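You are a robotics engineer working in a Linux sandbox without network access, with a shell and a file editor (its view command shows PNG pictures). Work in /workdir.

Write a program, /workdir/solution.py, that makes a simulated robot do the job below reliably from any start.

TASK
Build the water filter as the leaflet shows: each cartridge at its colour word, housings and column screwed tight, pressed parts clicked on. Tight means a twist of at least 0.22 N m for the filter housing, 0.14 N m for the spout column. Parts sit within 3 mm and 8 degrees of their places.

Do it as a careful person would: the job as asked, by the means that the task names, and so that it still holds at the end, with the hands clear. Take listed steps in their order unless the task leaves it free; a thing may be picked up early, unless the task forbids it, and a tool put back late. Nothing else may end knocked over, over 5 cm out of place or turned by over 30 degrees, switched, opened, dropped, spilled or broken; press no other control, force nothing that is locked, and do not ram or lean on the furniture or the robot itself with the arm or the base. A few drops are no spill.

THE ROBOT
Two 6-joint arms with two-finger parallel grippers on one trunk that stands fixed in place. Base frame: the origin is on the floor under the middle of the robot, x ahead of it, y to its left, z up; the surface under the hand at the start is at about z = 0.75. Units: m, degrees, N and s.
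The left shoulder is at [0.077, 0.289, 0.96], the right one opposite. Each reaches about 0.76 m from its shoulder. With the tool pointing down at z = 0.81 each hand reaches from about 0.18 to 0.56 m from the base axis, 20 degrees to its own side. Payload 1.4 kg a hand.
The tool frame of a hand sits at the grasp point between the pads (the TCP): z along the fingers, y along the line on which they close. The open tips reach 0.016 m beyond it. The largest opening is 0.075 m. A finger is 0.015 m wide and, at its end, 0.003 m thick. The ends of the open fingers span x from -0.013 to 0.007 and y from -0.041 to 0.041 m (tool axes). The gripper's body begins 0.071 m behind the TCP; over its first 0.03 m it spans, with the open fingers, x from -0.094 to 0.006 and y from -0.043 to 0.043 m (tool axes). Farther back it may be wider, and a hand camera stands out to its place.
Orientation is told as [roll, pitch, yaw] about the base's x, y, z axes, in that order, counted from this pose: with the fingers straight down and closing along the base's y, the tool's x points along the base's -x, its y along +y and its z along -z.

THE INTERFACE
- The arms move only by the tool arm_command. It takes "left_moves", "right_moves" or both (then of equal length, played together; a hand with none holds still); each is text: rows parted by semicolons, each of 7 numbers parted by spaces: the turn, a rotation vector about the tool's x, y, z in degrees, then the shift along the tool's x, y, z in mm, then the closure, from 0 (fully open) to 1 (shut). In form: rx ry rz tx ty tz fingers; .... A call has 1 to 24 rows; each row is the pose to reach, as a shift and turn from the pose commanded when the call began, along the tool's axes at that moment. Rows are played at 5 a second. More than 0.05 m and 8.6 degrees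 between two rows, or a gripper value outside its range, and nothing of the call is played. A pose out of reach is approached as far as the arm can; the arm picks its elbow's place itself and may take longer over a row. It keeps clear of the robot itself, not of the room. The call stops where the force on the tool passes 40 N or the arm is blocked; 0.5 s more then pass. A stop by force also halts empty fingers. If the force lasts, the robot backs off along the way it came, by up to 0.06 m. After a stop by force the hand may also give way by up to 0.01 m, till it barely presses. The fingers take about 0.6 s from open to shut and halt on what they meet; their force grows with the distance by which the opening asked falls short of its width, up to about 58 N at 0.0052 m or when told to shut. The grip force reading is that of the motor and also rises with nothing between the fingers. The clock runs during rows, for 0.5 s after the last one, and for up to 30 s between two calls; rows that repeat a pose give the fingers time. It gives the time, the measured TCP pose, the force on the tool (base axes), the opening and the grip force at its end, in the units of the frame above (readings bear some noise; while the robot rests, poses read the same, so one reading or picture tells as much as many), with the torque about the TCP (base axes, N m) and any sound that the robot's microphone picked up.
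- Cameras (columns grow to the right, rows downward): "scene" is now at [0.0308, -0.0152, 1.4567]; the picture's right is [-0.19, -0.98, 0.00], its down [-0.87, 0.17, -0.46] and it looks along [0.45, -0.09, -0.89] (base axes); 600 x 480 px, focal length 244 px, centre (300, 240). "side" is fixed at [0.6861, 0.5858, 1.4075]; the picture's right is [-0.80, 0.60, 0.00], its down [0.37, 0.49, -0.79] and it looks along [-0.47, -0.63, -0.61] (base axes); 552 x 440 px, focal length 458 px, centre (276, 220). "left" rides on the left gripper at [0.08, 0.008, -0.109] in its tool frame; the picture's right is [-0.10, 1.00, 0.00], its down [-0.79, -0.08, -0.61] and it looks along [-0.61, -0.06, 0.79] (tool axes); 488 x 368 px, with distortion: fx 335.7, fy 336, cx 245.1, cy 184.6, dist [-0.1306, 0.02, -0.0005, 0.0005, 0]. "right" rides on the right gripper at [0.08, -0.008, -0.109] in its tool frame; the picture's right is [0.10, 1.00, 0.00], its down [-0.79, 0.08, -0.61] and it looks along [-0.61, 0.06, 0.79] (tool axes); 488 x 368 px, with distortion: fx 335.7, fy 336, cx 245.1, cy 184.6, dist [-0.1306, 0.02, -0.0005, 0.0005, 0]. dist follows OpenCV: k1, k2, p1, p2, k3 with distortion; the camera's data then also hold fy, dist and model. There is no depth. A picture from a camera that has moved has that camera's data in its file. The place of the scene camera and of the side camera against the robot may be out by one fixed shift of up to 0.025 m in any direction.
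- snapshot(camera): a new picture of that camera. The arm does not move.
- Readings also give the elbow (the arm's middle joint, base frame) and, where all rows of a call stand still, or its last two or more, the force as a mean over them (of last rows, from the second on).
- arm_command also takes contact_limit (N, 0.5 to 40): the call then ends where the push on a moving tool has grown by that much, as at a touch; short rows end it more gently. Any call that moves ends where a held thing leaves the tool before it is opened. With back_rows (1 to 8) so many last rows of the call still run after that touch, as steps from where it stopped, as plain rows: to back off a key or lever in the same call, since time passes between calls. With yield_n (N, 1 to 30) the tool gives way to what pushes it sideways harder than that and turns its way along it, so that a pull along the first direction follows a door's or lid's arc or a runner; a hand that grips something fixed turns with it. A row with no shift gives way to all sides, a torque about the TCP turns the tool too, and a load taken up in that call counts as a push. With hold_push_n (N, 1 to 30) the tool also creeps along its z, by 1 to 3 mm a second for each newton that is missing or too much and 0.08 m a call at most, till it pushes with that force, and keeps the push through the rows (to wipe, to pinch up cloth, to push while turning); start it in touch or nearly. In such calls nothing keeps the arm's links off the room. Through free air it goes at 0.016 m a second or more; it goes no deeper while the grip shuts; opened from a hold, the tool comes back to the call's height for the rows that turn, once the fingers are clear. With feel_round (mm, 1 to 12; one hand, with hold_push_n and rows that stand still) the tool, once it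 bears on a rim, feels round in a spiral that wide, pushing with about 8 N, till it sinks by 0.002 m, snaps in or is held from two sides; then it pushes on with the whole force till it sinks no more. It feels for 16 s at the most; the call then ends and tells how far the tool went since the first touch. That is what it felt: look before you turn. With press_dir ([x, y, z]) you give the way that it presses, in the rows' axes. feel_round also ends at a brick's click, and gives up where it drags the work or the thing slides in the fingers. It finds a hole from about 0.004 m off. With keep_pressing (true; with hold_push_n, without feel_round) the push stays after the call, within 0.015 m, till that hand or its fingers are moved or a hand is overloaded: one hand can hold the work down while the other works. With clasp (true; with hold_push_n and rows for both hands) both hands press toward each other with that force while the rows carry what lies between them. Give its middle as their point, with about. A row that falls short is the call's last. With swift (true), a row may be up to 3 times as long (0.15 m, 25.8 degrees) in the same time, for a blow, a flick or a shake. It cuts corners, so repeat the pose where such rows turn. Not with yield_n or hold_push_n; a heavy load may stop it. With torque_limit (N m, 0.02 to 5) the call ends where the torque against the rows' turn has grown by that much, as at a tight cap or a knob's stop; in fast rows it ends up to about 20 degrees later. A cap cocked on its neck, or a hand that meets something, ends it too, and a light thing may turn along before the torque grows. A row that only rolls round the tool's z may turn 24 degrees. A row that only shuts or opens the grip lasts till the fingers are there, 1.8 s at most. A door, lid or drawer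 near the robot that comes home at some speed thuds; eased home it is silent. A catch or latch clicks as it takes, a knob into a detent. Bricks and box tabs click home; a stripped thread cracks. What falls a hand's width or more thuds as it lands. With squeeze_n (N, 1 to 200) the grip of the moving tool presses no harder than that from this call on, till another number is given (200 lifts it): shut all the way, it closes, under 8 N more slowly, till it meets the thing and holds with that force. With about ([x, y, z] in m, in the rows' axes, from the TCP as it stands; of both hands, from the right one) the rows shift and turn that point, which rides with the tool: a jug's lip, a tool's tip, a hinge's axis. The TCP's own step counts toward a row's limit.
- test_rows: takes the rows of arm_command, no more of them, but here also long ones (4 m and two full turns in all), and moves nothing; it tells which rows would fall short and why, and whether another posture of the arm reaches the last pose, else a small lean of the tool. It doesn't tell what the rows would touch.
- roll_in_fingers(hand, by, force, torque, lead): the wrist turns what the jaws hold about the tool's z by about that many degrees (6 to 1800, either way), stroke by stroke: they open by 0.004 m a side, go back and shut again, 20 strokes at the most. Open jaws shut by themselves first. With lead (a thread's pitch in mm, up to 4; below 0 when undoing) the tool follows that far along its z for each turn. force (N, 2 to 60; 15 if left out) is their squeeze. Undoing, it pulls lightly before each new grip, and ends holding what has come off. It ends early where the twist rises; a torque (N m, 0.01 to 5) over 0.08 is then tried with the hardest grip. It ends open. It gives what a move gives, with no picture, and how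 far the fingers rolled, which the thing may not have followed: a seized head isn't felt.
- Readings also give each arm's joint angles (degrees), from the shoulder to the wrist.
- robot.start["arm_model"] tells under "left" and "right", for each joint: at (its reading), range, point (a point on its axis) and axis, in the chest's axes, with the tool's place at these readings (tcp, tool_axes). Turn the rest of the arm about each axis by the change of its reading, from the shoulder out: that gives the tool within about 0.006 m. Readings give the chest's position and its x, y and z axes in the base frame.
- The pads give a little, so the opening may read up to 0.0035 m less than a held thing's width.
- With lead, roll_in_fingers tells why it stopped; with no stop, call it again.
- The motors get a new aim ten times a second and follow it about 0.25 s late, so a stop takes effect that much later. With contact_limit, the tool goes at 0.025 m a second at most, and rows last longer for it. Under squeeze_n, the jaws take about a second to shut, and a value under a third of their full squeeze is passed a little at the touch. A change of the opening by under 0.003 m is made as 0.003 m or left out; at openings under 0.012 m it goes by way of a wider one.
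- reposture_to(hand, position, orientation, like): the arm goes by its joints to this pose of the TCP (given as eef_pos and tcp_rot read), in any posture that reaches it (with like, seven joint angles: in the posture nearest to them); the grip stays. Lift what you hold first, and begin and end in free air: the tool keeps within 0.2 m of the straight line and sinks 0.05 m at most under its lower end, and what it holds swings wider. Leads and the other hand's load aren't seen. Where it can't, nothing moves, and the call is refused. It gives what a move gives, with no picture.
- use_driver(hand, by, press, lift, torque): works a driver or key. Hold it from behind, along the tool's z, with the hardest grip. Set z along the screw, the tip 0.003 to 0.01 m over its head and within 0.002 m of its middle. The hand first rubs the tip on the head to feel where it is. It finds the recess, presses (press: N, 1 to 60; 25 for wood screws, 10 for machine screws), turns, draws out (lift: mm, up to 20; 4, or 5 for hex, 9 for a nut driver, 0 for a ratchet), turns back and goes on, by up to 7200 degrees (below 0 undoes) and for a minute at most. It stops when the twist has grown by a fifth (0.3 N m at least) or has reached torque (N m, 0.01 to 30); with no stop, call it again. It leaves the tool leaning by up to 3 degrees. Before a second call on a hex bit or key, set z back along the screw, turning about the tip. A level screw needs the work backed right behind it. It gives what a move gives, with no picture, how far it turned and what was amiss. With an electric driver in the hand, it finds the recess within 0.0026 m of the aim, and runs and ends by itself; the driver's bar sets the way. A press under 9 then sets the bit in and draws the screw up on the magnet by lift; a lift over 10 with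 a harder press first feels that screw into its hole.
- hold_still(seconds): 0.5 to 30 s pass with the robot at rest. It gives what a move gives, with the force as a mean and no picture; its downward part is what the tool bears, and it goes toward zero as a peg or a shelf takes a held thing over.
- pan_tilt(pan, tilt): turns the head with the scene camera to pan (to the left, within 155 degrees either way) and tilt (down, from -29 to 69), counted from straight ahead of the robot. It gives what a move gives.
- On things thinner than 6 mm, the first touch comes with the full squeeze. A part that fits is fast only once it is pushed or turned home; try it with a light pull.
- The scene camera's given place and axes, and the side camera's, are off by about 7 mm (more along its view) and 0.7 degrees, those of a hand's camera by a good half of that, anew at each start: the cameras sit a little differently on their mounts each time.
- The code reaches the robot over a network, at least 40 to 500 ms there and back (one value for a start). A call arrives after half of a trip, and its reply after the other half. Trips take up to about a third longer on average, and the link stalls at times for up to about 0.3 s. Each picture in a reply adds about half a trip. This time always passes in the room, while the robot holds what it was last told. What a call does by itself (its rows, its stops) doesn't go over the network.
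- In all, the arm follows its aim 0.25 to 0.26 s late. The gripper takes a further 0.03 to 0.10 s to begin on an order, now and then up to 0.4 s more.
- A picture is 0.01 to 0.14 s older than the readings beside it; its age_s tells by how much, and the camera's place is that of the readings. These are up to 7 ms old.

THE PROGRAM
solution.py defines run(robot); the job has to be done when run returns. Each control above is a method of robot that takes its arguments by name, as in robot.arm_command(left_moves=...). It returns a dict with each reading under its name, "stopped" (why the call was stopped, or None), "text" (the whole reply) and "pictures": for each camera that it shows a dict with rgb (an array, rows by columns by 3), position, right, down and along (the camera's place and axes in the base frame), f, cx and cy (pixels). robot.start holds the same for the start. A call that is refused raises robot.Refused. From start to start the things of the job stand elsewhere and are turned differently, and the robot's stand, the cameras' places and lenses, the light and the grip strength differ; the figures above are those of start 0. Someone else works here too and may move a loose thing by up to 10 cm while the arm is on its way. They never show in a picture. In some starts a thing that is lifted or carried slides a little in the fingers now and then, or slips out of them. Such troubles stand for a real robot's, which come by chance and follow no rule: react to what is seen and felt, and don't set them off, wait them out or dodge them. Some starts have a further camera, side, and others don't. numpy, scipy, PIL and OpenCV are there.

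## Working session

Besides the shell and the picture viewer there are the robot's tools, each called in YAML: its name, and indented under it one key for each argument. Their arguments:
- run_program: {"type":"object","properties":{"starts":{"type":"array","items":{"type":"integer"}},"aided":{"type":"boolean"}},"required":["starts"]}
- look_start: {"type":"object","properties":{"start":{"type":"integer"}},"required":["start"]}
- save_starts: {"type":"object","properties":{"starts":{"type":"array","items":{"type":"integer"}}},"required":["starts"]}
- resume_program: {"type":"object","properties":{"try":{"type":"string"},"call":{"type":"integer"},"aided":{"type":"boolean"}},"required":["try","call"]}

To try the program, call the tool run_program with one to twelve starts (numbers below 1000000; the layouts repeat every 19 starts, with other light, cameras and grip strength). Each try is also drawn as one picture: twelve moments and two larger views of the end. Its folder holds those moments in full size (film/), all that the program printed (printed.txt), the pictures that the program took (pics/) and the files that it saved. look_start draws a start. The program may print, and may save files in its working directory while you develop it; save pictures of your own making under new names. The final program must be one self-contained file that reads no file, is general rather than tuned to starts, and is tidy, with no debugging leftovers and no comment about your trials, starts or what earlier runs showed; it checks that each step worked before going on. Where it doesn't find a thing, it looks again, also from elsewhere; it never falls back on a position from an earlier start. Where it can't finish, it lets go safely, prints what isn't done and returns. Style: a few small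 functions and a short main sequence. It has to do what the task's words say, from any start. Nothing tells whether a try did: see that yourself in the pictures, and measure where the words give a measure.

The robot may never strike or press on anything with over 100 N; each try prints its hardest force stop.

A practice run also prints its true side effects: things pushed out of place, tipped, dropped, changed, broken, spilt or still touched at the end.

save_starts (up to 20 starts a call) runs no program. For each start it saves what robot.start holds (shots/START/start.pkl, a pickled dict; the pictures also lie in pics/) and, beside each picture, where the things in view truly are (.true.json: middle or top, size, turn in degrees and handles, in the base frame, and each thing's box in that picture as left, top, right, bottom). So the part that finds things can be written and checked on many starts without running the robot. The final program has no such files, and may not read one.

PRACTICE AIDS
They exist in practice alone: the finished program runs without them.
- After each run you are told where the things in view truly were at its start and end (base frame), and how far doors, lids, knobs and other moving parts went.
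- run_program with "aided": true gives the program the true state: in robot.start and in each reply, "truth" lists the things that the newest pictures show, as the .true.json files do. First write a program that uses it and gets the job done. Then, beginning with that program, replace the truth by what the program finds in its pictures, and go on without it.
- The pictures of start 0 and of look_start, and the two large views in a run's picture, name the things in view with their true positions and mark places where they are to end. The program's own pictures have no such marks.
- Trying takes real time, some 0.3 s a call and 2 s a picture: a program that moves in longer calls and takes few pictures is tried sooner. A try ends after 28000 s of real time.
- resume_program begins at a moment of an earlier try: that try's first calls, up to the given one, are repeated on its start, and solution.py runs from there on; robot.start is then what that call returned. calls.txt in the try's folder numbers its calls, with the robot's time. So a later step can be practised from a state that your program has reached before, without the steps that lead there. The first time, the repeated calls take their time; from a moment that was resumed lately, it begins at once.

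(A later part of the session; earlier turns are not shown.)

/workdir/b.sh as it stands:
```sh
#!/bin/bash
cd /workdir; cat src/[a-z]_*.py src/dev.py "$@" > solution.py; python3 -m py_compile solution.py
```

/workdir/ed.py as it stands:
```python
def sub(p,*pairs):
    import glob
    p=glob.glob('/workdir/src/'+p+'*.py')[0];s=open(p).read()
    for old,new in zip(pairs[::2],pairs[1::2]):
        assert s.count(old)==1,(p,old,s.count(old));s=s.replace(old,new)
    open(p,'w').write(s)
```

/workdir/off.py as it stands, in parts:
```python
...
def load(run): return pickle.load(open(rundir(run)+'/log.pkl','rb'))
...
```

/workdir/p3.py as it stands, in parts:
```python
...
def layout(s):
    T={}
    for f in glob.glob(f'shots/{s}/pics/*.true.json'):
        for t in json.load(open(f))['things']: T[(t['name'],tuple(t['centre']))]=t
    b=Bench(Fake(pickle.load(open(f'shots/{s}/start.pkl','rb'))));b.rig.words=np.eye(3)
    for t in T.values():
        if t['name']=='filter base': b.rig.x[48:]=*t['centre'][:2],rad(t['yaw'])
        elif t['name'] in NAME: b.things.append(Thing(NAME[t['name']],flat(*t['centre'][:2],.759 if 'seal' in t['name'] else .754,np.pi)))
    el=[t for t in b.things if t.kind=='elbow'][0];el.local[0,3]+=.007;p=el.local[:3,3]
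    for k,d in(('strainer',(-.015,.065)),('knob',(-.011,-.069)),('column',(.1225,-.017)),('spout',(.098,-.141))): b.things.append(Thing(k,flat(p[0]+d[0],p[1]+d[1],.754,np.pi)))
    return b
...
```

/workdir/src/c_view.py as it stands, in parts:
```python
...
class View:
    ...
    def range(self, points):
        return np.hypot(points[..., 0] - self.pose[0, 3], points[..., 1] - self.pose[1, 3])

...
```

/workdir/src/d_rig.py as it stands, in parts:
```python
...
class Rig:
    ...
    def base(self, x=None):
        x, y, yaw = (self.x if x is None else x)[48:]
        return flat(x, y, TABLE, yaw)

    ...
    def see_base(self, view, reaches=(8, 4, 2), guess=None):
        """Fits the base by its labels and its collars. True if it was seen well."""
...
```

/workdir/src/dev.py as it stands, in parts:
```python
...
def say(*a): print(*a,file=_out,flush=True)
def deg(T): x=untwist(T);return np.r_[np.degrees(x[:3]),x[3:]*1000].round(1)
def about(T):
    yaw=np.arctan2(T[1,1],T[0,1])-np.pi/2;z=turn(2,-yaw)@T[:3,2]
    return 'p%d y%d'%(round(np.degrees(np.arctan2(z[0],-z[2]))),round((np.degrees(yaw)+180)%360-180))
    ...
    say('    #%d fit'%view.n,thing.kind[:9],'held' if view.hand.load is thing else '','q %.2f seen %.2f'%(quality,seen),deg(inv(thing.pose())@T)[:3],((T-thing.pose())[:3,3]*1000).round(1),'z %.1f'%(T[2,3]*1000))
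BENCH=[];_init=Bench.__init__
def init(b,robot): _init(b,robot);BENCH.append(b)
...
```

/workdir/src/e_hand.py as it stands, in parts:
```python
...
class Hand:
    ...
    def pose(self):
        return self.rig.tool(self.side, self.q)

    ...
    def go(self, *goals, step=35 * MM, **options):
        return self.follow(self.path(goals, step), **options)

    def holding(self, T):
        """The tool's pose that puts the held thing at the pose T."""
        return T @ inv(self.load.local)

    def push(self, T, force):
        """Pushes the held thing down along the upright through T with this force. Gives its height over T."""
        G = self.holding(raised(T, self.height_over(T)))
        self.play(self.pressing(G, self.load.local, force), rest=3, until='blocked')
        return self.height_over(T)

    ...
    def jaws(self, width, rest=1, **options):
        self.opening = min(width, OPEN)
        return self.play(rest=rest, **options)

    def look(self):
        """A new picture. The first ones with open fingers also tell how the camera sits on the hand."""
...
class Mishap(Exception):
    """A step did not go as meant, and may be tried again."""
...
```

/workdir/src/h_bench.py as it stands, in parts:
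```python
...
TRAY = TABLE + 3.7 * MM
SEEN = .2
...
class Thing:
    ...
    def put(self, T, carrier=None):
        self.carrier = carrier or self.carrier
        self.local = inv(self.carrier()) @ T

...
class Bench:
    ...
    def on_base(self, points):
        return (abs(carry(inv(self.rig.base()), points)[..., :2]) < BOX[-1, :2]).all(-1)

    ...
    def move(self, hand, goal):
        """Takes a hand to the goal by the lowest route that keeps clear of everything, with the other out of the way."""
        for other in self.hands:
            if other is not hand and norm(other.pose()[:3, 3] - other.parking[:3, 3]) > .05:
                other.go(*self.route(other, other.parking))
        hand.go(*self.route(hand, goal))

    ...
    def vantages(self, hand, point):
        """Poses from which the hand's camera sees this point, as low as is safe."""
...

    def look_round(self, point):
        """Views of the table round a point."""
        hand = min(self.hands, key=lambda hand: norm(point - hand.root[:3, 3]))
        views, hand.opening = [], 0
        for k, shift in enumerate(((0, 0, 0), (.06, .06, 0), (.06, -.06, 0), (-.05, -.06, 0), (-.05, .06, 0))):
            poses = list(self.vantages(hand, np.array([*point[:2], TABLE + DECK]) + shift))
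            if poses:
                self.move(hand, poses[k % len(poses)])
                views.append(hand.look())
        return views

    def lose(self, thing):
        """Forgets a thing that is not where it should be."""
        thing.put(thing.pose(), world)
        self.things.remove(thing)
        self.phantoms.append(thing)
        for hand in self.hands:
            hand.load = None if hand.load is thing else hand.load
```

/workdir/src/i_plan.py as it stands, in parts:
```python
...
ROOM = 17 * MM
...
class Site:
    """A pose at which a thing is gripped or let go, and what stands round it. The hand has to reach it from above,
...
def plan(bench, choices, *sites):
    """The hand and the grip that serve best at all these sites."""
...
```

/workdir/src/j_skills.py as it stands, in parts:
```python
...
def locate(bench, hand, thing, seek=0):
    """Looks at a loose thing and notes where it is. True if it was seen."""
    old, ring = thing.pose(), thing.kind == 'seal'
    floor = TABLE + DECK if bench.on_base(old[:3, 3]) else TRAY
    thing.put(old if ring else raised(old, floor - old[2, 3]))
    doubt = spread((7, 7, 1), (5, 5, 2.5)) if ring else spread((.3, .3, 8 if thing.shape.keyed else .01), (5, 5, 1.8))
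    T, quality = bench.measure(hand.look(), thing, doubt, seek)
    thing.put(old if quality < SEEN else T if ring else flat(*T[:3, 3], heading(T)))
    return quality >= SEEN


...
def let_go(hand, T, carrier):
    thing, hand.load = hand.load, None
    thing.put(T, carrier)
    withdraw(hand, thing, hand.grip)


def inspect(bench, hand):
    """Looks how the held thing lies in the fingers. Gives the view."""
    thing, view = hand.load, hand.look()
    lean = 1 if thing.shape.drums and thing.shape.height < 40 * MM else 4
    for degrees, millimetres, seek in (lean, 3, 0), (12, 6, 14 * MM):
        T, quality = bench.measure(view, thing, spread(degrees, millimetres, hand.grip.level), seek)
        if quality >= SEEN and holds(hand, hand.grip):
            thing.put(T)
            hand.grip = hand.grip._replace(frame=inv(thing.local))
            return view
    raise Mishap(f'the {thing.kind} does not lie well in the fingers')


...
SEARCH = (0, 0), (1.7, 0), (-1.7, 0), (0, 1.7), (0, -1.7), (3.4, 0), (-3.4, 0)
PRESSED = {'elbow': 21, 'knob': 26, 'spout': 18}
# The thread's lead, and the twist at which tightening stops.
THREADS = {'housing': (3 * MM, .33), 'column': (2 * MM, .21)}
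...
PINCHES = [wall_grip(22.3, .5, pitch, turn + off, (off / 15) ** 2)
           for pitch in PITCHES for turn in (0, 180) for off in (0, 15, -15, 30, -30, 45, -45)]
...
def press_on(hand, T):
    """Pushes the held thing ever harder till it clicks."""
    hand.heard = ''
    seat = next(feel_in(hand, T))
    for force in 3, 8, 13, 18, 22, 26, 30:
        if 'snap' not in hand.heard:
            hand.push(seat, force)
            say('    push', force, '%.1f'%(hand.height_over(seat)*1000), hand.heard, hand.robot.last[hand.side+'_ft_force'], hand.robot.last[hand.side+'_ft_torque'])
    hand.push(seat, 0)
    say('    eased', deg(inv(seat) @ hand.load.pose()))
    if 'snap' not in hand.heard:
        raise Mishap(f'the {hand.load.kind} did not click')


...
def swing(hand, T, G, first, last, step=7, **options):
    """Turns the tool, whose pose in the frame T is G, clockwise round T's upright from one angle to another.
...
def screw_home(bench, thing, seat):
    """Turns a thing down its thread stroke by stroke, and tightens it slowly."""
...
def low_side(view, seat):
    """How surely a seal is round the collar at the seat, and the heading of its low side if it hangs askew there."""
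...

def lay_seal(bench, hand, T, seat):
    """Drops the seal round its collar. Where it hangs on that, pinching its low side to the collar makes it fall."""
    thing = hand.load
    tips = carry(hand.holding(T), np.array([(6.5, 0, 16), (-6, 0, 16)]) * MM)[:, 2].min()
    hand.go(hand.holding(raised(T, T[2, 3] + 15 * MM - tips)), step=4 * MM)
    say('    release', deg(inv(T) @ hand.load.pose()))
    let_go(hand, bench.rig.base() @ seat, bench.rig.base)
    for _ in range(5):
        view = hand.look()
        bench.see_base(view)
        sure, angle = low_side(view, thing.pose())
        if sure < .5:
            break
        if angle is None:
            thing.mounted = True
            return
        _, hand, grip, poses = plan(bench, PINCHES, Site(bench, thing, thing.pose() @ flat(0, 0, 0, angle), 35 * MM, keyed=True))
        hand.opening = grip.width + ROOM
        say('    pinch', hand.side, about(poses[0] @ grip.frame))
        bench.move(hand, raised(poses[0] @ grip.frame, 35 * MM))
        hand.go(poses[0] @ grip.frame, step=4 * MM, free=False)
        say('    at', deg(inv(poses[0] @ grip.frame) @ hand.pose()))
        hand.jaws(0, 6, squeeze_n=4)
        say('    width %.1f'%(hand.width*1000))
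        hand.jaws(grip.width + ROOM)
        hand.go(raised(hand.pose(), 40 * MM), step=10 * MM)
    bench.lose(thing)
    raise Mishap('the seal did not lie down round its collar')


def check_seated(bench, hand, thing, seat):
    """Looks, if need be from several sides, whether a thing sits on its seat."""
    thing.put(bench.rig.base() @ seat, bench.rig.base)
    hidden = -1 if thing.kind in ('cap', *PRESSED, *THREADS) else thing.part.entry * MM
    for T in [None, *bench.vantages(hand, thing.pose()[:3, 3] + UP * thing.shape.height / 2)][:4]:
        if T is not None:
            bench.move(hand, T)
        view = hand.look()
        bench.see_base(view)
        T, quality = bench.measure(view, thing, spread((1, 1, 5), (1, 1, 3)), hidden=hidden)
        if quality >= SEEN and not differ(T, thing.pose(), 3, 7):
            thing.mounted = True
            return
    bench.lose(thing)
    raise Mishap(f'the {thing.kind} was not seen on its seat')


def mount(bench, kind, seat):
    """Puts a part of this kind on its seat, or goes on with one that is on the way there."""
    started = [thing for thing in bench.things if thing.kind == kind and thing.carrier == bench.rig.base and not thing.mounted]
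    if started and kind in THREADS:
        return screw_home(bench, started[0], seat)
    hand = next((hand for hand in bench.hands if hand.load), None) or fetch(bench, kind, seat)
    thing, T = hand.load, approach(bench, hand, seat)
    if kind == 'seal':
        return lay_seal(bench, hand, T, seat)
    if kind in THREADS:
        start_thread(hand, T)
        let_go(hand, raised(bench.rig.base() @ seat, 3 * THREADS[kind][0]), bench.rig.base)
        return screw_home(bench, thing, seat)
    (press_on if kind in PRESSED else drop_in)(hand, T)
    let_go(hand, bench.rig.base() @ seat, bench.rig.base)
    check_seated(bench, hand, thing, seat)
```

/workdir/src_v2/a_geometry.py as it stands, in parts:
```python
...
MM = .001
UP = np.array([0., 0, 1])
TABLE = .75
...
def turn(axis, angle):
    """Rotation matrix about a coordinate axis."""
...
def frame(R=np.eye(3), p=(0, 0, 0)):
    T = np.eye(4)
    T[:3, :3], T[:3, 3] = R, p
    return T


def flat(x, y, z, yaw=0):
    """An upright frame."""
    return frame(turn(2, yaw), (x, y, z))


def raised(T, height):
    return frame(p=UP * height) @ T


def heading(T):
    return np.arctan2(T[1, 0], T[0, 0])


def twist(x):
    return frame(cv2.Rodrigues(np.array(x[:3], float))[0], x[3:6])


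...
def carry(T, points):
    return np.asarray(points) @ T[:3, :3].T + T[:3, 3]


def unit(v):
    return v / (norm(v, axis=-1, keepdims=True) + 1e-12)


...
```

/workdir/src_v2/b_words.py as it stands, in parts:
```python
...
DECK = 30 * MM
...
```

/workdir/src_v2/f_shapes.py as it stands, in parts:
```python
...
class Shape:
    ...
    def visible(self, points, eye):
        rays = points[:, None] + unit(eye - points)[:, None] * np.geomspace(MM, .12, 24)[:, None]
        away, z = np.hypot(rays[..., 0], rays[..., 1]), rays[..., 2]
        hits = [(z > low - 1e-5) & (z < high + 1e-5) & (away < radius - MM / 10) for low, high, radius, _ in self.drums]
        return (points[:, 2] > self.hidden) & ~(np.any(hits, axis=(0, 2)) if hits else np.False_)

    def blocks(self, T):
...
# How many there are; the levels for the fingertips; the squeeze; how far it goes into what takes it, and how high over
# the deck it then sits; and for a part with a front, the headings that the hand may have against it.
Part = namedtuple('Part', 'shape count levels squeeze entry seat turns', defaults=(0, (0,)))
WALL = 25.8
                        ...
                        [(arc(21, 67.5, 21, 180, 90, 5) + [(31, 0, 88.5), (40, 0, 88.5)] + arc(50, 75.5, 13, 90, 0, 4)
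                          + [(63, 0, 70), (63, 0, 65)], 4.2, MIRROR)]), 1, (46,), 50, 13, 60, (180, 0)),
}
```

View /workdir/v/a.png

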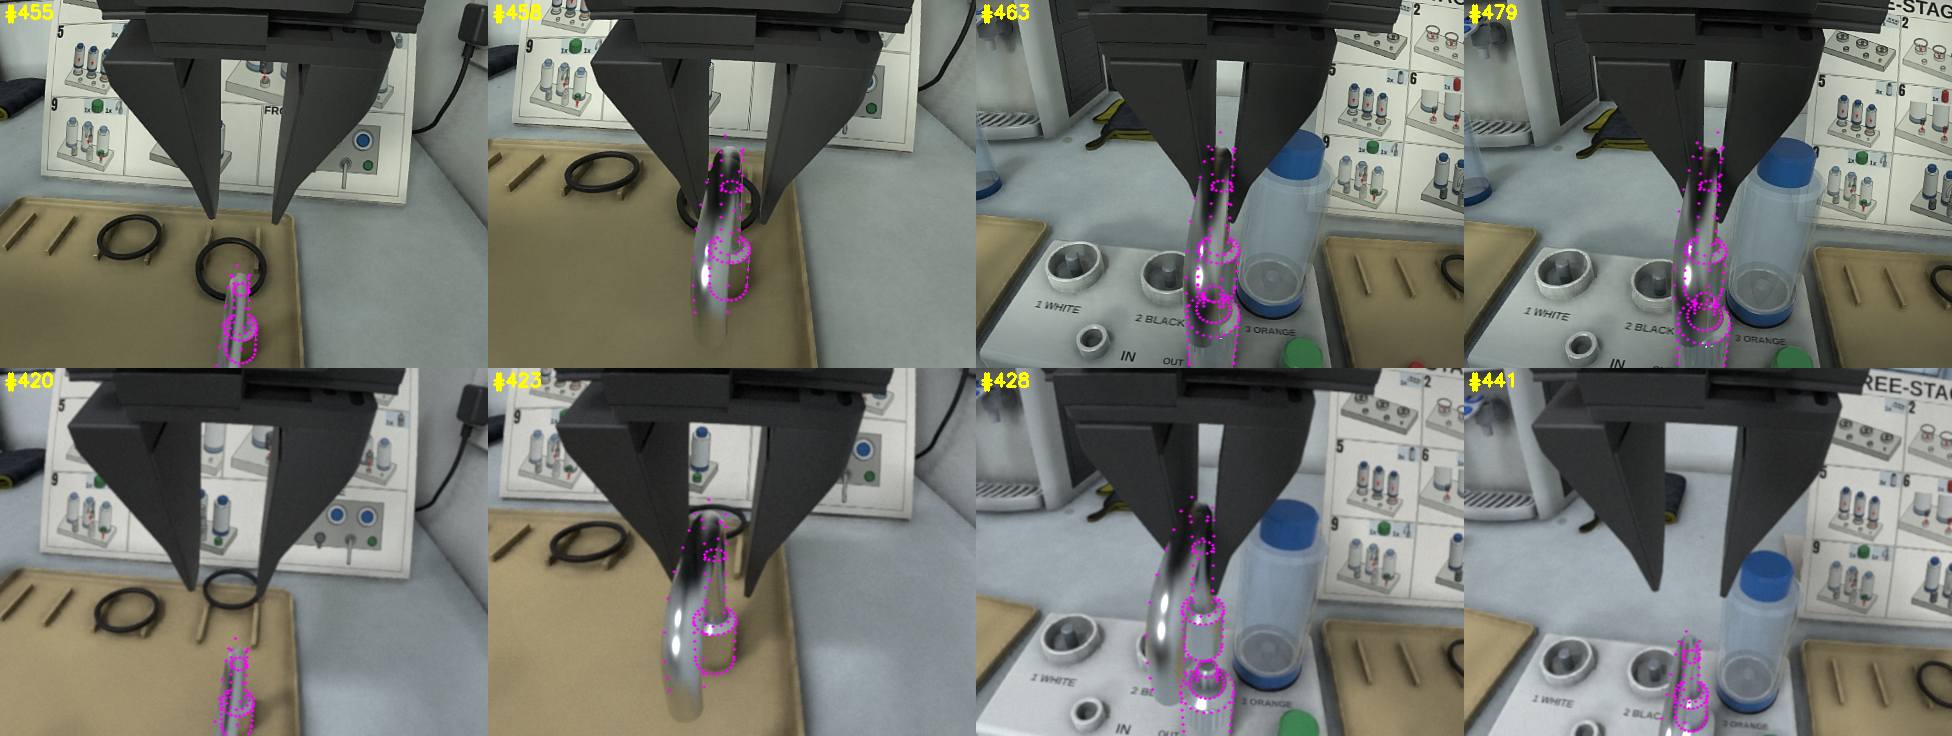

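```bash
cd /workdir && python3 - <<'E'
from ed import sub
sub('f_','''        return (points[:, 2] > self.hidden) & ~(np.any(hits, axis=(0, 2)) if hits else np.False_)
''','''        for line, radius, _ in self.tubes * self.keyed:
            ahead = np.linspace(line[:-1], line[1:], 4).reshape(-1, 3) - points[:, None]
            along = (ahead * unit(eye - points)[:, None]).sum(2)
            hits.append((along > 4 * radius) & ((ahead ** 2).sum(2) - along ** 2 < radius ** 2))
        return (points[:, 2] > self.hidden) & ~np.hstack([np.zeros((len(points), 1), bool), *hits]).any(1)
''','''# the deck it then sits; and for a part with a front, the headings that the hand may have against it.
Part = namedtuple('Part', 'shape count levels squeeze entry seat turns', defaults=(0, (0,)))''','''# the deck it then sits; and for a part with a front, the headings that the hand may have against it and how far it
# leans forward on its peg.
Part = namedtuple('Part', 'shape count levels squeeze entry seat turns lean', defaults=(0, (0,), 0))''','13, 60, (180, 0)),','13, 60, (180, 0), 3.3),')
sub('j_','''    old, ring = thing.pose(), thing.kind == 'seal'
    floor = TABLE + DECK if bench.on_base(old[:3, 3]) else TRAY
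    thing.put(old if ring else raised(old, floor - old[2, 3]))
''','''    def standing(T, z):
        return T if ring else flat(*T[:2, 3], z, heading(T)) @ frame(turn(1, rad(thing.part.lean)))

    old, ring = thing.pose(), thing.kind == 'seal'
    thing.put(standing(old, TABLE + DECK if bench.on_base(old[:3, 3]) else TRAY))
''','thing.put(old if quality < SEEN else T if ring else flat(*T[:3, 3], heading(T)))','thing.put(old if quality < SEEN else standing(T, T[2, 3]))',
"    lean = 1 if thing.shape.drums and thing.shape.height < 40 * MM else 4\n","    lean = 4 if thing.kind == 'seal' else 1 if thing.shape.height < 40 * MM or thing.shape.keyed else 2.5\n",
'''    for force in 3, 8, 13, 18, 22, 26, 30:
        if 'snap' not in hand.heard:
            hand.push(seat, force)
            say('    push', force,''','''    most = PRESSED[hand.load.kind]
    pushes = [(force, 0, 0) for force in np.linspace(3, most, 5)] + [(most + 4, *lean) for lean in ROCKING]
    for force, *lean in pushes:
        if 'snap' not in hand.heard:
            hand.push(seat @ twist([*rad(lean), 0, 0, 0, 0]), force)
            say('    push %.0f'%force, lean,''',
"PRESSED = {","ROCKING = (0, 0), (0, 4), (0, -4), (4, 0), (-4, 0), (0, 0)\nPRESSED = {")
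s=open('src/j_skills.py').read()
a=s.index('def lay_seal');b=s.index('def check_seated')
s=s[:a]+'''def lay_seal(hand, T):
    """Hooks the far side of the held seal over its collar and draws it up against that."""
    tilt,pull=VAR(hand,'lay',((0,0),(10,3),(7,3),(13,3)))
    tilted = T @ frame(turn(0, rad(tilt)))
    tips = carry(hand.holding(tilted), np.array([(6.5, 0, 16), (-6, 0, 16)]) * MM)[:, 2].min()
    low = hand.holding(raised(tilted, T[2, 3] + 13 * MM - tips))
    hand.go(*(frame(p=T[:3, :3] @ (0, y, z) * MM) @ low for y, z in ((-pull, 12), (-pull, 0), (pull, 0))), step=3 * MM, free=False)
    say('    release', deg(inv(T) @ hand.load.pose()))


def sightings(bench, hand, thing):
    """Views of a thing on the base: from where the hand is, and then from other sides."""
    for T in [None, *bench.vantages(hand, thing.pose()[:3, 3] + UP * thing.shape.height / 2)][:4]:
        if T is not None:
            bench.move(hand, T)
        view = hand.look()
        bench.see_base(view)
        yield view


def settle_seal(bench, hand, thing):
    """Where a seal hangs askew on its collar, pinches its low side to the collar and lifts that till it falls."""
    for _ in range(4):
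        found = (low_side(view, thing.pose()) for view in sightings(bench, hand, thing))
        sure, angle = next((one for one in found if one[0] > .5), (0, None))
        if not sure:
            bench.lose(thing)
        if angle is None:
            break
        _, hand, grip, poses = plan(bench, PINCHES, Site(bench, thing, thing.pose() @ flat(0, 0, 0, angle), 35 * MM, keyed=True))
        hand.opening = grip.width + ROOM
        say('    pinch', hand.side, about(poses[0] @ grip.frame))
        bench.move(hand, raised(poses[0] @ grip.frame, 35 * MM))
        hand.go(poses[0] @ grip.frame, step=4 * MM, free=False)
        squeeze,lift=VAR(hand,'pinch',((3,12),(6,18),(10,8)))
        hand.jaws(0, 6, squeeze_n=squeeze)
        say('    width %.1f'%(hand.width*1000), deg(inv(poses[0] @ grip.frame) @ hand.pose()), SEALS(thing))
        hand.go(raised(hand.pose(), lift * MM), step=3 * MM, free=False)
        say('    width %.1f'%(hand.width*1000), deg(inv(poses[0] @ grip.frame) @ hand.pose()), SEALS(thing))
        hand.jaws(grip.width + ROOM)
        hand.go(raised(poses[0] @ grip.frame, 40 * MM), step=10 * MM)
    if angle is not None or not sure:
        raise Mishap('the seal did not lie down round its collar')
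    thing.mounted = True


'''+s[b:]
open('src/j_skills.py','w').write(s)
sub('j_','''    for T in [None, *bench.vantages(hand, thing.pose()[:3, 3] + UP * thing.shape.height / 2)][:4]:
        if T is not None:
            bench.move(hand, T)
        view = hand.look()
        bench.see_base(view)
        T, quality''','''    for view in sightings(bench, hand, thing):
        T, quality''','''    if started and kind in THREADS:
        return screw_home(bench, started[0], seat)
''','''    if started and kind in THREADS:
        return screw_home(bench, started[0], seat)
    if started and kind == 'seal':
        return settle_seal(bench, bench.nearer(started[0].pose()[:3, 3]), started[0])
''','''        return lay_seal(bench, hand, T, seat)
''','''        lay_seal(hand, T)
        let_go(hand, bench.rig.base() @ seat, bench.rig.base)
        say('    truth', SEALS(thing))
        return settle_seal(bench, hand, thing)
''')
sub('h_','''        hand = min(self.hands, key=lambda hand: norm(point - hand.root[:3, 3]))
        views, hand.opening = [], 0
        for k''','''        hand = self.nearer(point)
        views, hand.opening = [], 0
        for k''','''    def look_round(self''','''    def nearer(self, point):
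        return min(self.hands, key=lambda hand: norm(point - hand.root[:3, 3]))

    def look_round(self''')
sub('dev','BENCH=[];','''def TRUE(name,p):
    c=[t for t in SPY[0].truth if name in t['name']]
    return min(c,key=lambda t:norm(np.array(t['centre'][:2])-p[:2])) if c else {}
def SEALS(thing): t=TRUE('seal',thing.pose()[:3,3]);return t and (t['tilt'],t['foot_top_z'])
VN={}
def VAR(hand,name,options):
    VN[name]=VN.get(name,int(abs(SPY[0].start['left_eef_pos'][0]*1e4+SPY[0].start['right_eef_pos'][1]*1e4)))+1;o=options[VN[name]%len(options)];say('    VAR',name,o);return o
BENCH=[];''')
E
cat > x1.py <<'E'
ONLY=[1,2,3,16,17,18]
def TIGHT(hand,T,G,angle):
    most=VAR(hand,'most',(.4,.4,.9));hand.jaws(0,squeeze_n=58)
    for more in (0,2,4,6,9,12,16,20,25,30,36,42,50):
        a,_=swing(hand,T,G,angle+more-.1,angle+more,rest=3);r=hand.robot.last
        say('      static',more,'%.1f'%(a-angle),r[hand.side+'_ft_torque'][2],r[hand.side+'_ft_force'],hand.heard,TRUE('column',T[:3,3]).get('yaw'),TRUE('column',T[:3,3]).get('foot_top_z'))
        if r[hand.side+'_ft_torque'][2]>most: break
E
./b.sh x1.py && sed -i 's/b.rig.words=np.eye(3)/pass/' p3.py && (python3 p3.py 0 5 11 & python3 p3.py 4 15 1; wait)
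```

```text
S4 14s sea r l-1 p20y23 c0 (1 p10); sea r l-1 p20y32 c0 (1 p20); sea r l-1 p20y39 c0 (1 p27); ora l l50 p34y-45 c2; bla l l50 p27y-39 c0; whi l l50 p20y-32 c0; cap r l4 p20y23 c0; cap l l4 p27y-39 c0; cap l l4 p20y-32 c0; hou r l69 p48y38 c3 [r l118 p20y93 140]; hou l l69 p34y-24 c1 [r l118 p41y102 140]; hou l l69 p34y-17 c1 [l l118 p34y38 140]; str l l10 p41y-25 c2; lim r l10 p41y32 c1; elb r l22 p41y30 c5; col r l34 p41y32 c2 [r l42 p41y62 110]; kno r l5 p48y54 c4; spo r l46 p20y0 c0
S15 33s sea r l-1 p20y26 c0 (1 p10); sea r l-1 p20y35 c0 (0 p20); sea r l-1 p20y43 c0 (0 p20); ora l l50 p27y-49 c0; bla l l50 p20y-43 c0; whi l l50 p20y-35 c0; cap r l4 p20y26 c0; cap r l4 p27y35 c0; cap l l4 p10y-35 c0; hou r l69 p41y56 c2 [r l118 p10y96 140]; hou l l69 p27y-28 c0 [r l118 p20y105 140]; hou l l69 p27y-20 c1 [l l118 p20y35 140]; str l l10 p41y-30 c2; lim l l10 p41y-37 c2; elb RELAY r l14 p0y0 c14 r l22 p41y-30 c7; col r l34 p41y36 c2 [r l42 p41y66 120]; kno r l8 p48y73 c10; spo r l46 p20y0 c0
S1 16s sea r l-1 p34y9 c1 (3 p34); sea r l-1 p20y17 c0 (3 p34); sea r l-1 p27y25 c0 (5 p34); ora r l50 p62y9 c5; bla r l50 p27y17 c0; whi r l50 p41y10 c1; cap r l4 p20y9 c0; cap r l4 p27y17 c0; cap r l4 p41y25 c1; hou r l69 p48y39 c3 [r l118 p34y69 120]; hou r l118 p62y32 c9 [r l118 p48y77 120]; hou l l69 p55y-5 c4 [r l118 p48y65 90]; str r l10 p41y24 c1; lim r l10 p41y0 c1; elb r l14 p41y0 c2; col r l34 p41y30 c2 [r l42 p41y65 120]; kno r l5 p41y8 c1; spo r l46 p20y0 c0
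S0 35s sea r l-1 p20y22 c0 (1 p10); sea r l-1 p20y34 c0 (0 p20); sea r l-1 p20y43 c0 (0 p20); ora l l50 p34y-56 c1; bla l l50 p20y-51 c0; whi l l50 p20y-44 c0; cap r l4 p10y22 c0; cap r l4 p34y34 c2; cap l l4 p0y-134 c2; hou r l69 p27y37 c0 [r l118 p10y92 140]; hou l l69 p27y-36 c0 [r l118 p10y104 140]; hou l l69 p20y-44 c0 [l l118 p20y26 140]; str r l10 p-20y135 c5; lim r l10 p41y34 c2; elb RELAY r l14 p10y65 c13 l l14 p-10y-165 c6; col r l42 p34y34 c2 [r l42 p34y64 120]; kno r l8 p48y84 c15; spo r l46 p20y0 c0
S5 19s sea r l-1 p20y50 c0 (0 p20); sea r l-1 p20y42 c0 (0 p20); sea r l-1 p20y36 c0 (1 p20); whi l l50 p20y-52 c0; bla l l50 p20y-43 c0; ora l l50 p20y-37 c0; cap l l4 p10y-52 c0; cap l l4 p10y-43 c0; cap RELAY l l4 p0y61 c8 l l4 p20y-37 c1; hou l l69 p20y-37 c0 [r l118 p10y120 140]; hou l l69 p27y17 c1 [l l118 p20y27 140]; hou l l118 p34y-22 c5 [r l118 p41y106 140]; str l l10 p10y-82 c2; lim r l10 p41y62 c2; elb RELAY r l14 p0y0 c10 l l22 p10y-87 c3; col r l34 p41y92 c3 [r l42 p34y122 90]; kno r l5 p-20y-61 c5; spo r l46 p20y93 c1
S11 32s sea r l-1 p20y29 c0 (0 p20); sea r l-1 p20y39 c0 (0 p20); sea r l-1 p20y47 c0 (0 p20); ora l l50 p20y-53 c0; bla r l50 p20y39 c0; whi l l50 p20y-39 c0; cap r l4 p-10y-31 c3; cap RELAY l l4 p-20y11 c10 l l4 p10y-47 c0; cap l l4 p-20y-129 c5; hou r l69 p27y59 c0 [r l118 p10y99 140]; hou l l69 p27y-32 c0 [r l118 p10y109 140]; hou l l69 p20y-39 c0 [l l118 p10y31 140]; str r l10 p-20y125 c4; lim l l10 p41y-42 c2; elb RELAY r l14 p-10y125 c15 r l22 p-10y165 c6; col r l34 p34y26 c3 [r l42 p34y61 100]; kno RELAY r l5 p10y66 c14 r l8 p48y77 c8; spo r l46 p20y0 c1
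```

run_program:
  starts: [57,58,59,60,61,62,63,64,65,66,67,68]
  aided: true

```text
start 57: the simulator could not run this start; take another

start 58: the program ran to its end; ended at 800 s after 341 calls; force stops 1, the hardest at 40 N; side effects: none; picture: runs/024_start58/film.png
truly, at the start (base frame, m): filter base middle [0.55, -0.14, 0.776], turned -90.0 degrees; housing seal middle [0.59, -0.348, 0.763], turned -91.0 degrees; sediment cartridge middle [0.49, 0.153, 0.808], turned -88.0 degrees; cartridge cap middle [0.392, 0.239, 0.761], turned -88.0 degrees; housing seal middle [0.664, -0.197, 0.752], turned 16.0 degrees; carbon cartridge middle [0.493, 0.063, 0.808], turned -88.0 degrees; cartridge cap middle [0.395, 0.149, 0.761], turned -88.0 degrees; housing seal middle [0.586, -0.528, 0.763], turned -91.0 degrees; mineral cartridge middle [0.486, 0.243, 0.808], turned -88.0 degrees; cartridge cap middle [0.398, 0.059, 0.761], turned -88.0 degrees; inlet strainer middle [0.391, -0.334, 0.764], turned -91.0 degrees; flow limiter middle [0.486, -0.336, 0.764], turned -91.0 degrees; filter housing middle [0.609, 0.269, 0.82], turned -164.0 degrees; filter housing middle [0.59, 0.157, 0.82], turned -88.0 degrees; filter housing middle [0.593, 0.067, 0.82], turned -88.0 degrees; inlet elbow middle [0.397, -0.399, 0.772], turned -91.0 degrees
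truly, at the end (base frame, m): filter base middle [0.55, -0.14, 0.776], turned -90.0 degrees; housing seal middle [0.572, -0.14, 0.782], turned -73.0 degrees; sediment cartridge middle [0.49, 0.153, 0.808], turned -88.0 degrees; cartridge cap middle [0.392, 0.239, 0.761], turned -88.0 degrees; housing seal middle [0.573, -0.222, 0.782], turned -1.0 degrees; carbon cartridge middle [0.493, 0.063, 0.808], turned -88.0 degrees; cartridge cap middle [0.395, 0.149, 0.761], turned -88.0 degrees; housing seal middle [0.572, -0.058, 0.782], turned -49.0 degrees; mineral cartridge middle [0.486, 0.243, 0.808], turned -88.0 degrees; cartridge cap middle [0.398, 0.059, 0.761], turned -88.0 degrees; inlet strainer middle [0.386, -0.33, 0.764], turned -91.0 degrees; flow limiter middle [0.481, -0.331, 0.764], turned -91.0 degrees; filter housing middle [0.609, 0.269, 0.82], turned -164.0 degrees; filter housing middle [0.59, 0.157, 0.82], turned -88.0 degrees; filter housing middle [0.593, 0.067, 0.82], turned -88.0 degrees; inlet elbow middle [0.393, -0.395, 0.772], turned -91.0 degrees

start 59: the simulator could not run this start; take another

start 60: the simulator could not run this start; take another

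start 61: the program ran to its end; ended at 973 s after 465 calls; force stops 0; side effects: none; picture: runs/024_start61/film.png
truly, at the start (base frame, m): filter base middle [0.45, -0.04, 0.776], turned -90.0 degrees; housing seal middle [0.505, -0.245, 0.763], turned -90.0 degrees; sediment cartridge middle [0.39, 0.289, 0.808], turned -13.0 degrees; cartridge cap middle [0.305, 0.345, 0.761], turned -90.0 degrees; housing seal middle [0.505, -0.335, 0.763], turned -90.0 degrees; carbon cartridge middle [0.4, 0.165, 0.808], turned -90.0 degrees; cartridge cap middle [0.305, 0.255, 0.761], turned -90.0 degrees; housing seal middle [0.505, -0.425, 0.763], turned -90.0 degrees; mineral cartridge middle [0.4, 0.345, 0.808], turned -90.0 degrees; cartridge cap middle [0.305, 0.165, 0.761], turned -90.0 degrees; inlet strainer middle [0.305, -0.235, 0.764], turned -90.0 degrees; flow limiter middle [0.4, -0.235, 0.764], turned -90.0 degrees; filter housing middle [0.623, 0.341, 0.816], turned 94.0 degrees; filter housing middle [0.5, 0.255, 0.82], turned -90.0 degrees; filter housing middle [0.5, 0.165, 0.82], turned -90.0 degrees; inlet elbow middle [0.313, -0.3, 0.772], turned -90.0 degrees
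truly, at the end (base frame, m): filter base middle [0.45, -0.04, 0.776], turned -90.0 degrees; housing seal middle [0.473, -0.122, 0.782], turned -78.0 degrees; sediment cartridge middle [0.39, 0.289, 0.808], turned -13.0 degrees; cartridge cap middle [0.305, 0.345, 0.761], turned -90.0 degrees; housing seal middle [0.473, -0.039, 0.782], turned -48.0 degrees; carbon cartridge middle [0.4, 0.165, 0.808], turned -90.0 degrees; cartridge cap middle [0.305, 0.255, 0.761], turned -90.0 degrees; housing seal middle [0.473, 0.042, 0.782], turned -35.0 degrees; mineral cartridge middle [0.4, 0.345, 0.808], turned -90.0 degrees; cartridge cap middle [0.305, 0.165, 0.761], turned -90.0 degrees; inlet strainer middle [0.251, -0.228, 0.76], turned 6.0 degrees; flow limiter middle [0.28, -0.225, 0.76], turned 6.0 degrees; filter housing middle [0.623, 0.341, 0.816], turned 94.0 degrees; filter housing middle [0.5, 0.255, 0.82], turned -90.0 degrees; filter housing middle [0.5, 0.165, 0.82], turned -90.0 degrees; inlet elbow middle [0.303, -0.298, 0.772], turned -85.0 degrees
Stopped: row 1 steps farther than a row can; nothing moved. Not mounted: column, knob, spout

start 62: the simulator could not run this start; take another

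start 63: the simulator could not run this start; take another

start 64: the simulator could not run this start; take another

start 65: the program ran to its end; ended at 623 s after 290 calls; force stops 0; side effects: none; picture: runs/024_start65/film.png
truly, at the start (base frame, m): filter base middle [0.511, -0.094, 0.776], turned -87.0 degrees; housing seal middle [0.589, -0.303, 0.764], turned 47.0 degrees; sediment cartridge middle [0.417, 0.236, 0.808], turned 179.0 degrees; cartridge cap middle [0.355, 0.295, 0.761], turned -90.0 degrees; housing seal middle [0.555, -0.385, 0.763], turned -90.0 degrees; carbon cartridge middle [0.45, 0.115, 0.808], turned -90.0 degrees; cartridge cap middle [0.355, 0.205, 0.761], turned -90.0 degrees; housing seal middle [0.572, -0.488, 0.76], turned -30.0 degrees; mineral cartridge middle [0.45, 0.295, 0.808], turned -90.0 degrees; cartridge cap middle [0.355, 0.115, 0.761], turned -90.0 degrees; inlet strainer middle [0.355, -0.285, 0.764], turned -90.0 degrees; flow limiter middle [0.45, -0.285, 0.764], turned -90.0 degrees; filter housing middle [0.529, 0.266, 0.82], turned 20.0 degrees; filter housing middle [0.675, 0.263, 0.816], turned 15.0 degrees; filter housing middle [0.55, 0.115, 0.82], turned -90.0 degrees; inlet elbow middle [0.363, -0.35, 0.772], turned -90.0 degrees
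truly, at the end (base frame, m): filter base middle [0.509, -0.094, 0.776], turned -87.0 degrees; housing seal middle [0.536, -0.175, 0.782], turned 77.0 degrees; sediment cartridge middle [0.417, 0.236, 0.808], turned 179.0 degrees; cartridge cap middle [0.355, 0.295, 0.761], turned -90.0 degrees; housing seal middle [0.532, -0.093, 0.782], turned -60.0 degrees; carbon cartridge middle [0.45, 0.115, 0.808], turned -90.0 degrees; cartridge cap middle [0.355, 0.205, 0.761], turned -90.0 degrees; housing seal middle [0.529, -0.011, 0.782], turned 43.0 degrees; mineral cartridge middle [0.45, 0.295, 0.808], turned -90.0 degrees; cartridge cap middle [0.355, 0.115, 0.761], turned -90.0 degrees; inlet strainer middle [0.354, -0.285, 0.764], turned -90.0 degrees; flow limiter middle [0.449, -0.284, 0.764], turned -90.0 degrees; filter housing middle [0.529, 0.266, 0.82], turned 20.0 degrees; filter housing middle [0.675, 0.263, 0.816], turned 15.0 degrees; filter housing middle [0.55, 0.115, 0.82], turned -90.0 degrees; inlet elbow middle [0.362, -0.35, 0.772], turned -90.0 degrees

start 66: the program ran to its end; ended at 627 s after 276 calls; force stops 0; side effects: none; picture: runs/024_start66/film.png
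truly, at the start (base frame, m): filter base middle [0.5, 0.01, 0.776], turned -90.0 degrees; housing seal middle [0.509, -0.184, 0.76], turned -116.0 degrees; sediment cartridge middle [0.442, 0.338, 0.808], turned 11.0 degrees; cartridge cap middle [0.355, 0.395, 0.761], turned -90.0 degrees; housing seal middle [0.555, -0.285, 0.763], turned -90.0 degrees; carbon cartridge middle [0.45, 0.215, 0.808], turned -90.0 degrees; cartridge cap middle [0.355, 0.305, 0.761], turned -90.0 degrees; housing seal middle [0.583, -0.379, 0.764], turned 36.0 degrees; mineral cartridge middle [0.45, 0.395, 0.808], turned -90.0 degrees; cartridge cap middle [0.355, 0.215, 0.761], turned -90.0 degrees; inlet strainer middle [0.355, -0.185, 0.764], turned -90.0 degrees; flow limiter middle [0.45, -0.185, 0.764], turned -90.0 degrees; filter housing middle [0.703, 0.366, 0.816], turned 115.0 degrees; filter housing middle [0.55, 0.305, 0.82], turned -90.0 degrees; filter housing middle [0.55, 0.215, 0.82], turned -90.0 degrees; inlet elbow middle [0.363, -0.25, 0.772], turned -90.0 degrees
truly, at the end (base frame, m): filter base middle [0.498, 0.01, 0.776], turned -90.0 degrees; housing seal middle [0.521, -0.071, 0.782], turned -107.0 degrees; sediment cartridge middle [0.442, 0.338, 0.808], turned 11.0 degrees; cartridge cap middle [0.355, 0.395, 0.761], turned -90.0 degrees; housing seal middle [0.521, 0.01, 0.782], turned -55.0 degrees; carbon cartridge middle [0.45, 0.215, 0.808], turned -90.0 degrees; cartridge cap middle [0.355, 0.305, 0.761], turned -90.0 degrees; housing seal middle [0.521, 0.092, 0.782], turned 85.0 degrees; mineral cartridge middle [0.45, 0.395, 0.808], turned -90.0 degrees; cartridge cap middle [0.355, 0.215, 0.761], turned -90.0 degrees; inlet strainer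 middle [0.355, -0.185, 0.764], turned -90.0 degrees; flow limiter middle [0.45, -0.185, 0.764], turned -90.0 degrees; filter housing middle [0.703, 0.366, 0.816], turned 115.0 degrees; filter housing middle [0.55, 0.305, 0.82], turned -90.0 degrees; filter housing middle [0.55, 0.215, 0.82], turned -90.0 degrees; inlet elbow middle [0.363, -0.25, 0.772], turned -90.0 degrees

start 67: the simulator could not run this start; take another

start 68: the program ran to its end; ended at 1079 s after 473 calls; force stops 0; side effects: none; picture: runs/024_start68/film.png
truly, at the start (base frame, m): filter base middle [0.35, -0.04, 0.776], turned -90.0 degrees; housing seal middle [0.425, -0.246, 0.764], turned -168.0 degrees; sediment cartridge middle [0.268, 0.252, 0.808], turned -91.0 degrees; cartridge cap middle [0.175, 0.344, 0.761], turned -91.0 degrees; housing seal middle [0.405, -0.335, 0.763], turned -90.0 degrees; carbon cartridge middle [0.266, 0.162, 0.808], turned -91.0 degrees; cartridge cap middle [0.173, 0.255, 0.761], turned -91.0 degrees; housing seal middle [0.438, -0.418, 0.764], turned 46.0 degrees; mineral cartridge middle [0.27, 0.342, 0.808], turned -91.0 degrees; cartridge cap middle [0.171, 0.165, 0.761], turned -91.0 degrees; inlet strainer middle [0.205, -0.235, 0.764], turned -90.0 degrees; flow limiter middle [0.3, -0.235, 0.764], turned -90.0 degrees; filter housing middle [0.487, 0.331, 0.816], turned -117.0 degrees; filter housing middle [0.368, 0.25, 0.82], turned -91.0 degrees; filter housing middle [0.366, 0.16, 0.82], turned -91.0 degrees; inlet elbow middle [0.213, -0.3, 0.772], turned -90.0 degrees
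truly, at the end (base frame, m): filter base middle [0.35, -0.04, 0.776], turned -90.0 degrees; housing seal middle [0.373, -0.121, 0.782], turned -143.0 degrees; sediment cartridge middle [0.268, 0.252, 0.808], turned -91.0 degrees; cartridge cap middle [0.175, 0.344, 0.761], turned -91.0 degrees; housing seal middle [0.373, -0.04, 0.782], turned -45.0 degrees; carbon cartridge middle [0.266, 0.162, 0.808], turned -91.0 degrees; cartridge cap middle [0.173, 0.255, 0.761], turned -91.0 degrees; housing seal middle [0.373, 0.042, 0.782], turned 115.0 degrees; mineral cartridge middle [0.27, 0.342, 0.808], turned -91.0 degrees; cartridge cap middle [0.171, 0.165, 0.761], turned -91.0 degrees; inlet strainer middle [0.213, -0.223, 0.76], turned -44.0 degrees; flow limiter middle [0.298, -0.235, 0.764], turned -90.0 degrees; filter housing middle [0.487, 0.331, 0.816], turned -117.0 degrees; filter housing middle [0.368, 0.25, 0.82], turned -91.0 degrees; filter housing middle [0.366, 0.16, 0.82], turned -91.0 degrees; inlet elbow middle [0.211, -0.3, 0.772], turned -90.0 degrees
Stopped: row 1 steps farther than a row can; nothing moved. Not mounted: knob, spout
```

```bash
cd /workdir; ls runs/024_start57 runs/024_start59; for s in 58 61 65 66 68; do echo == $s; grep "VAR lay\|VAR pinch\|release\|truth\|seal flat\|  width .*\[" runs/024_start$s/dev.txt | cut -c1-130; done
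```

```text
runs/024_start57:
dev.txt
pics
printed.txt
solution.py

runs/024_start59:
dev.txt
pics
printed.txt
solution.py
== 58
    VAR lay (0, 0)
    release [-0.1  0.4  0.1 -0.2 -0.7 16.6]
    truth (0, [0.78, 0.785])
    seal flat 0.94 hang 0.49 240
    VAR lay (10, 3)
    release [10.   0.5 -0.2 -1.8 -0.5 12.4]
    truth (23, [0.779, 0.807])
    seal flat 0.38 hang 0.73 30
    VAR pinch (10, 8)
    width 9.9 [-0.1  0.3 -0.3  0.5 -1.8  0.9] (16, [0.779, 0.802])
    width 7.5 [-0.1  0.8 -1.1 -2.4 -2.6 -7.4] (15, [0.78, 0.8])
    seal flat 0.40 hang 0.94 120
    VAR pinch (3, 12)
    width 4.8 [ 0.  -1.  -0.9 -6.7 -0.7 -3.5] (16, [0.78, 0.8])
    seal flat 0.24 hang 0.84 105
    VAR pinch (6, 18)
    width 4.8 [-0.  -0.8  0.1 -6.4  0.1 -2.5] (16, [0.78, 0.8])
    seal flat 0.19 hang 0.85 105
    VAR pinch (10, 8)
    width 4.8 [-0.4 -0.8  0.3 -7.1 -0.1 -2.1] (16, [0.78, 0.8])
    seal flat 0.19 hang 0.87 105
    VAR pinch (3, 12)
    width 15.3 [-0.  -0.4 -0.1 -1.8  0.8 -0.3] (15, [0.78, 0.8])
    width 0.0 [ -0.6  -1.3  -0.1 -18.4   2.9 -11.8] (0, [0.78, 0.785])
    seal flat 0.93 hang 0.54 165
    VAR lay (7, 3)
    release [ 6.4 -0.5 -0.1  0.5  0.7 16. ]
    truth (22, [0.776, 0.809])
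    seal flat 0.11 hang 0.40 120
    seal flat 0.15 hang 0.44 120
    seal flat 0.00 hang 0.28 105
    seal flat 0.29 hang 0.52 120
    seal flat 0.00 hang 0.00 345
    seal flat 0.16 hang 0.60 105
    VAR pinch (6, 18)
    width 10.5 [-0.2 -0.1  0.6  1.   0.7 -0.3] (16, [0.778, 0.802])
    width 2.0 [-0.7 -0.   0.4 -5.   0.4 -6.6] (0, [0.78, 0.785])
    seal flat 0.93 hang 0.53 315
== 61
    VAR lay (7, 3)
    release [ 6.4 -0.3  0.3  0.6  2.6 19.8]
    truth (16, [0.779, 0.801])
    seal flat 0.30 hang 0.95 90
    VAR pinch (10, 8)
    width 7.6 [ 0.   0.3 -1.4  1.1 -0.4 -1.7] (3, [0.78, 0.787])
    width 7.6 [-0.   0.3 -1.3  2.2 -0.5 -3.3] (3, [0.78, 0.787])
    seal flat 0.89 hang 0.58 75
    VAR lay (13, 3)
    release [13.   0.1 -0.2  0.4  2.3 11.4]
    truth (0, [0.78, 0.785])
    seal flat 0.91 hang 0.54 255
    VAR lay (0, 0)
    release [ 0.1 -0.2  0.1 -0.5  0.4 18.7]
    truth (19, [0.779, 0.803])
    seal flat 0.21 hang 0.95 120
    VAR pinch (3, 12)
    width 12.4 [ 0.2  0.4  0.2  1.2 -0.2  0.6] (19, [0.778, 0.805])
    width 7.9 [ 0.2  0.7  0.9  1.7  0.7 -3.9] (6, [0.78, 0.792])
    seal flat 0.91 hang 0.66 255
== 65
    VAR lay (7, 3)
    release [ 6.8 -0.   0.1  0.8  0.3 14.9]
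    truth (21, [0.778, 0.806])
    seal flat 0.29 hang 0.86 165
    VAR pinch (3, 12)
    width 9.9 [-0.5  0.  -0.3 -0.5  1.9 -1.8] (17, [0.778, 0.803])
    width 8.2 [-0.4  0.4  0.1 -0.8  2.7 -5.8] (16, [0.779, 0.802])
    seal flat 0.27 hang 0.92 90
    VAR pinch (6, 18)
    width 9.9 [-0.1  0.2  0.5  1.1 -0.1  1.1] (15, [0.78, 0.799])
    width 3.1 [-1.   0.5  0.6 -1.8  0.9 -7.8] (0, [0.78, 0.785])
    seal flat 0.93 hang 0.56 300
    VAR lay (13, 3)
    release [12.5 -0.6 -0.3  2.1  0.4 16.6]
    truth (21, [0.776, 0.808])
    seal flat 0.17 hang 0.52 105
    VAR pinch (10, 8)
    width 9.9 [ 0.2 -0.5 -0.2 -2.2  0.4  0.7] (17, [0.778, 0.804])
    width 8.5 [-0.1  0.1  0.3 -3.6  1.8 -2.1] (12, [0.779, 0.799])
    seal flat 0.94 hang 0.64 210
    VAR lay (0, 0)
    release [ 0.1 -0.6 -0.3  1.3 -0.1 15.9]
    truth (18, [0.779, 0.803])
    seal flat 0.59 hang 0.95 210
    VAR pinch (3, 12)
    width 9.2 [0.1 0.2 0.1 1.5 0.5 1. ] (18, [0.779, 0.802])
    width 9.2 [0.  0.2 0.1 0.3 0.2 0.2] (17, [0.779, 0.802])
    seal flat 0.60 hang 0.94 210
    VAR pinch (6, 18)
    width 7.5 [ 0.1 -0.2  0.3  0.4  0.4 -0.4] (2, [0.78, 0.786])
    width 7.5 [-0.4  0.1  0.4  0.3  1.2 -2. ] (1, [0.78, 0.786])
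    seal flat 0.85 hang 0.50 315
== 66
    VAR lay (7, 3)
    release [ 6.3  0.  -0.  -1.5 -1.8 13.8]
    truth (23, [0.776, 0.81])
    seal flat 0.37 hang 0.88 30
    VAR pinch (10, 8)
    width 4.6 [ 0.2 -0.2 -1.2 -1.7 -0.1 -1.5] (17, [0.777, 0.804])
    width 4.6 [ 0.   0.3 -1.1 -1.1  0.3 -3.6] (0, [0.78, 0.785])
    seal flat 0.91 hang 0.53 255
    VAR lay (13, 3)
    release [13.1 -0.1 -0.1  2.2  1.3 15.5]
    truth (21, [0.78, 0.805])
    seal flat 0.54 hang 0.96 195
    VAR pinch (3, 12)
    width 8.7 [-0.5 -0.3 -0.7  1.3  2.   1.2] (1, [0.781, 0.786])
    width 8.4 [-0.6 -0.3 -0.6 -0.1  1.4 -0.4] (1, [0.781, 0.786])
    seal flat 0.88 hang 0.50 300
    VAR lay (0, 0)
    release [ 0.   0.2 -0.1 -1.2  1.  19.3]
    truth (20, [0.776, 0.808])
    seal flat 0.33 hang 0.95 210
    VAR pinch (6, 18)
    width 9.1 [-0.7 -0.2  0.2 -0.2  2.6  0.5] (17, [0.777, 0.804])
    width 8.7 [-0.9 -0.1  0.2 -1.3  3.1 -2.4] (16, [0.778, 0.803])
    seal flat 0.44 hang 0.93 195
    VAR pinch (10, 8)
    width 3.4 [ 0.1 -0.   0.2 -0.9 -0.3 -3.4] (16, [0.777, 0.802])
    width 3.4 [ 0.2  0.2  0.1 -1.6 -0.1 -4.6] (16, [0.777, 0.802])
    seal flat 0.63 hang 0.92 210
    VAR pinch (3, 12)
    width 7.6 [-0.2 -0.3  0.5  0.7  0.7  0.4] (1, [0.78, 0.786])
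    width 7.6 [-0.6 -0.1  0.3  1.   1.8 -0.7] (2, [0.78, 0.786])
    seal flat 0.89 hang 0.56 315
== 68
    VAR lay (0, 0)
    release [-0.5  0.7  0.  -2.5 -1.8 19.1]
    truth (18, [0.779, 0.803])
    seal flat 0.92 hang 0.97 300
    VAR pinch (10, 8)
    width 7.8 [ 0.3  0.2 -0.   2.1 -0.7 -1.1] (1, [0.78, 0.786])
    width 7.8 [ 0.4  0.2  0.1  1.3 -0.2 -2.4] (1, [0.78, 0.786])
    seal flat 0.95 hang 0.58 180
    VAR lay (10, 3)
    release [ 9.7 -0.2  0.3  1.4  0.4 14.5]
    truth (21, [0.779, 0.805])
    seal flat 0.49 hang 0.94 210
    VAR pinch (3, 12)
    width 8.3 [-0.4  0.3  0.   2.5  2.3  0.7] (14, [0.779, 0.799])
    width 8.3 [-0.4  0.2  0.1  1.2  2.  -1.4] (14, [0.779, 0.799])
    seal flat 0.76 hang 0.90 225
    VAR pinch (6, 18)
    width 9.9 [-0.5  0.3 -0.   1.1  1.  -1.1] (12, [0.78, 0.798])
    width 8.1 [-0.6  0.4  0.1 -0.1  0.5 -4.6] (3, [0.78, 0.788])
    seal flat 0.96 hang 0.55 255
    VAR lay (7, 3)
    release [ 6.6  0.2 -0.4 -0.6 -0.7 15.2]
    truth (17, [0.777, 0.804])
    seal flat 0.41 hang 0.92 60
    VAR pinch (10, 8)
    width 8.1 [ 0.1  0.4 -1.2  1.3 -1.2 -0.7] (14, [0.778, 0.8])
    width 8.1 [ 0.1  0.3 -1.3  0.7 -2.  -2.5] (13, [0.778, 0.8])
    seal flat 0.61 hang 0.89 60
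    VAR pinch (3, 12)
    width 8.8 [-0.2 -0.2  0.   0.5  0.9 -0.3] (12, [0.778, 0.799])
    width 3.4 [ -0.5  -0.    0.   -3.4   0.9 -10.6] (0, [0.78, 0.785])
    seal flat 0.93 hang 0.50 330
```

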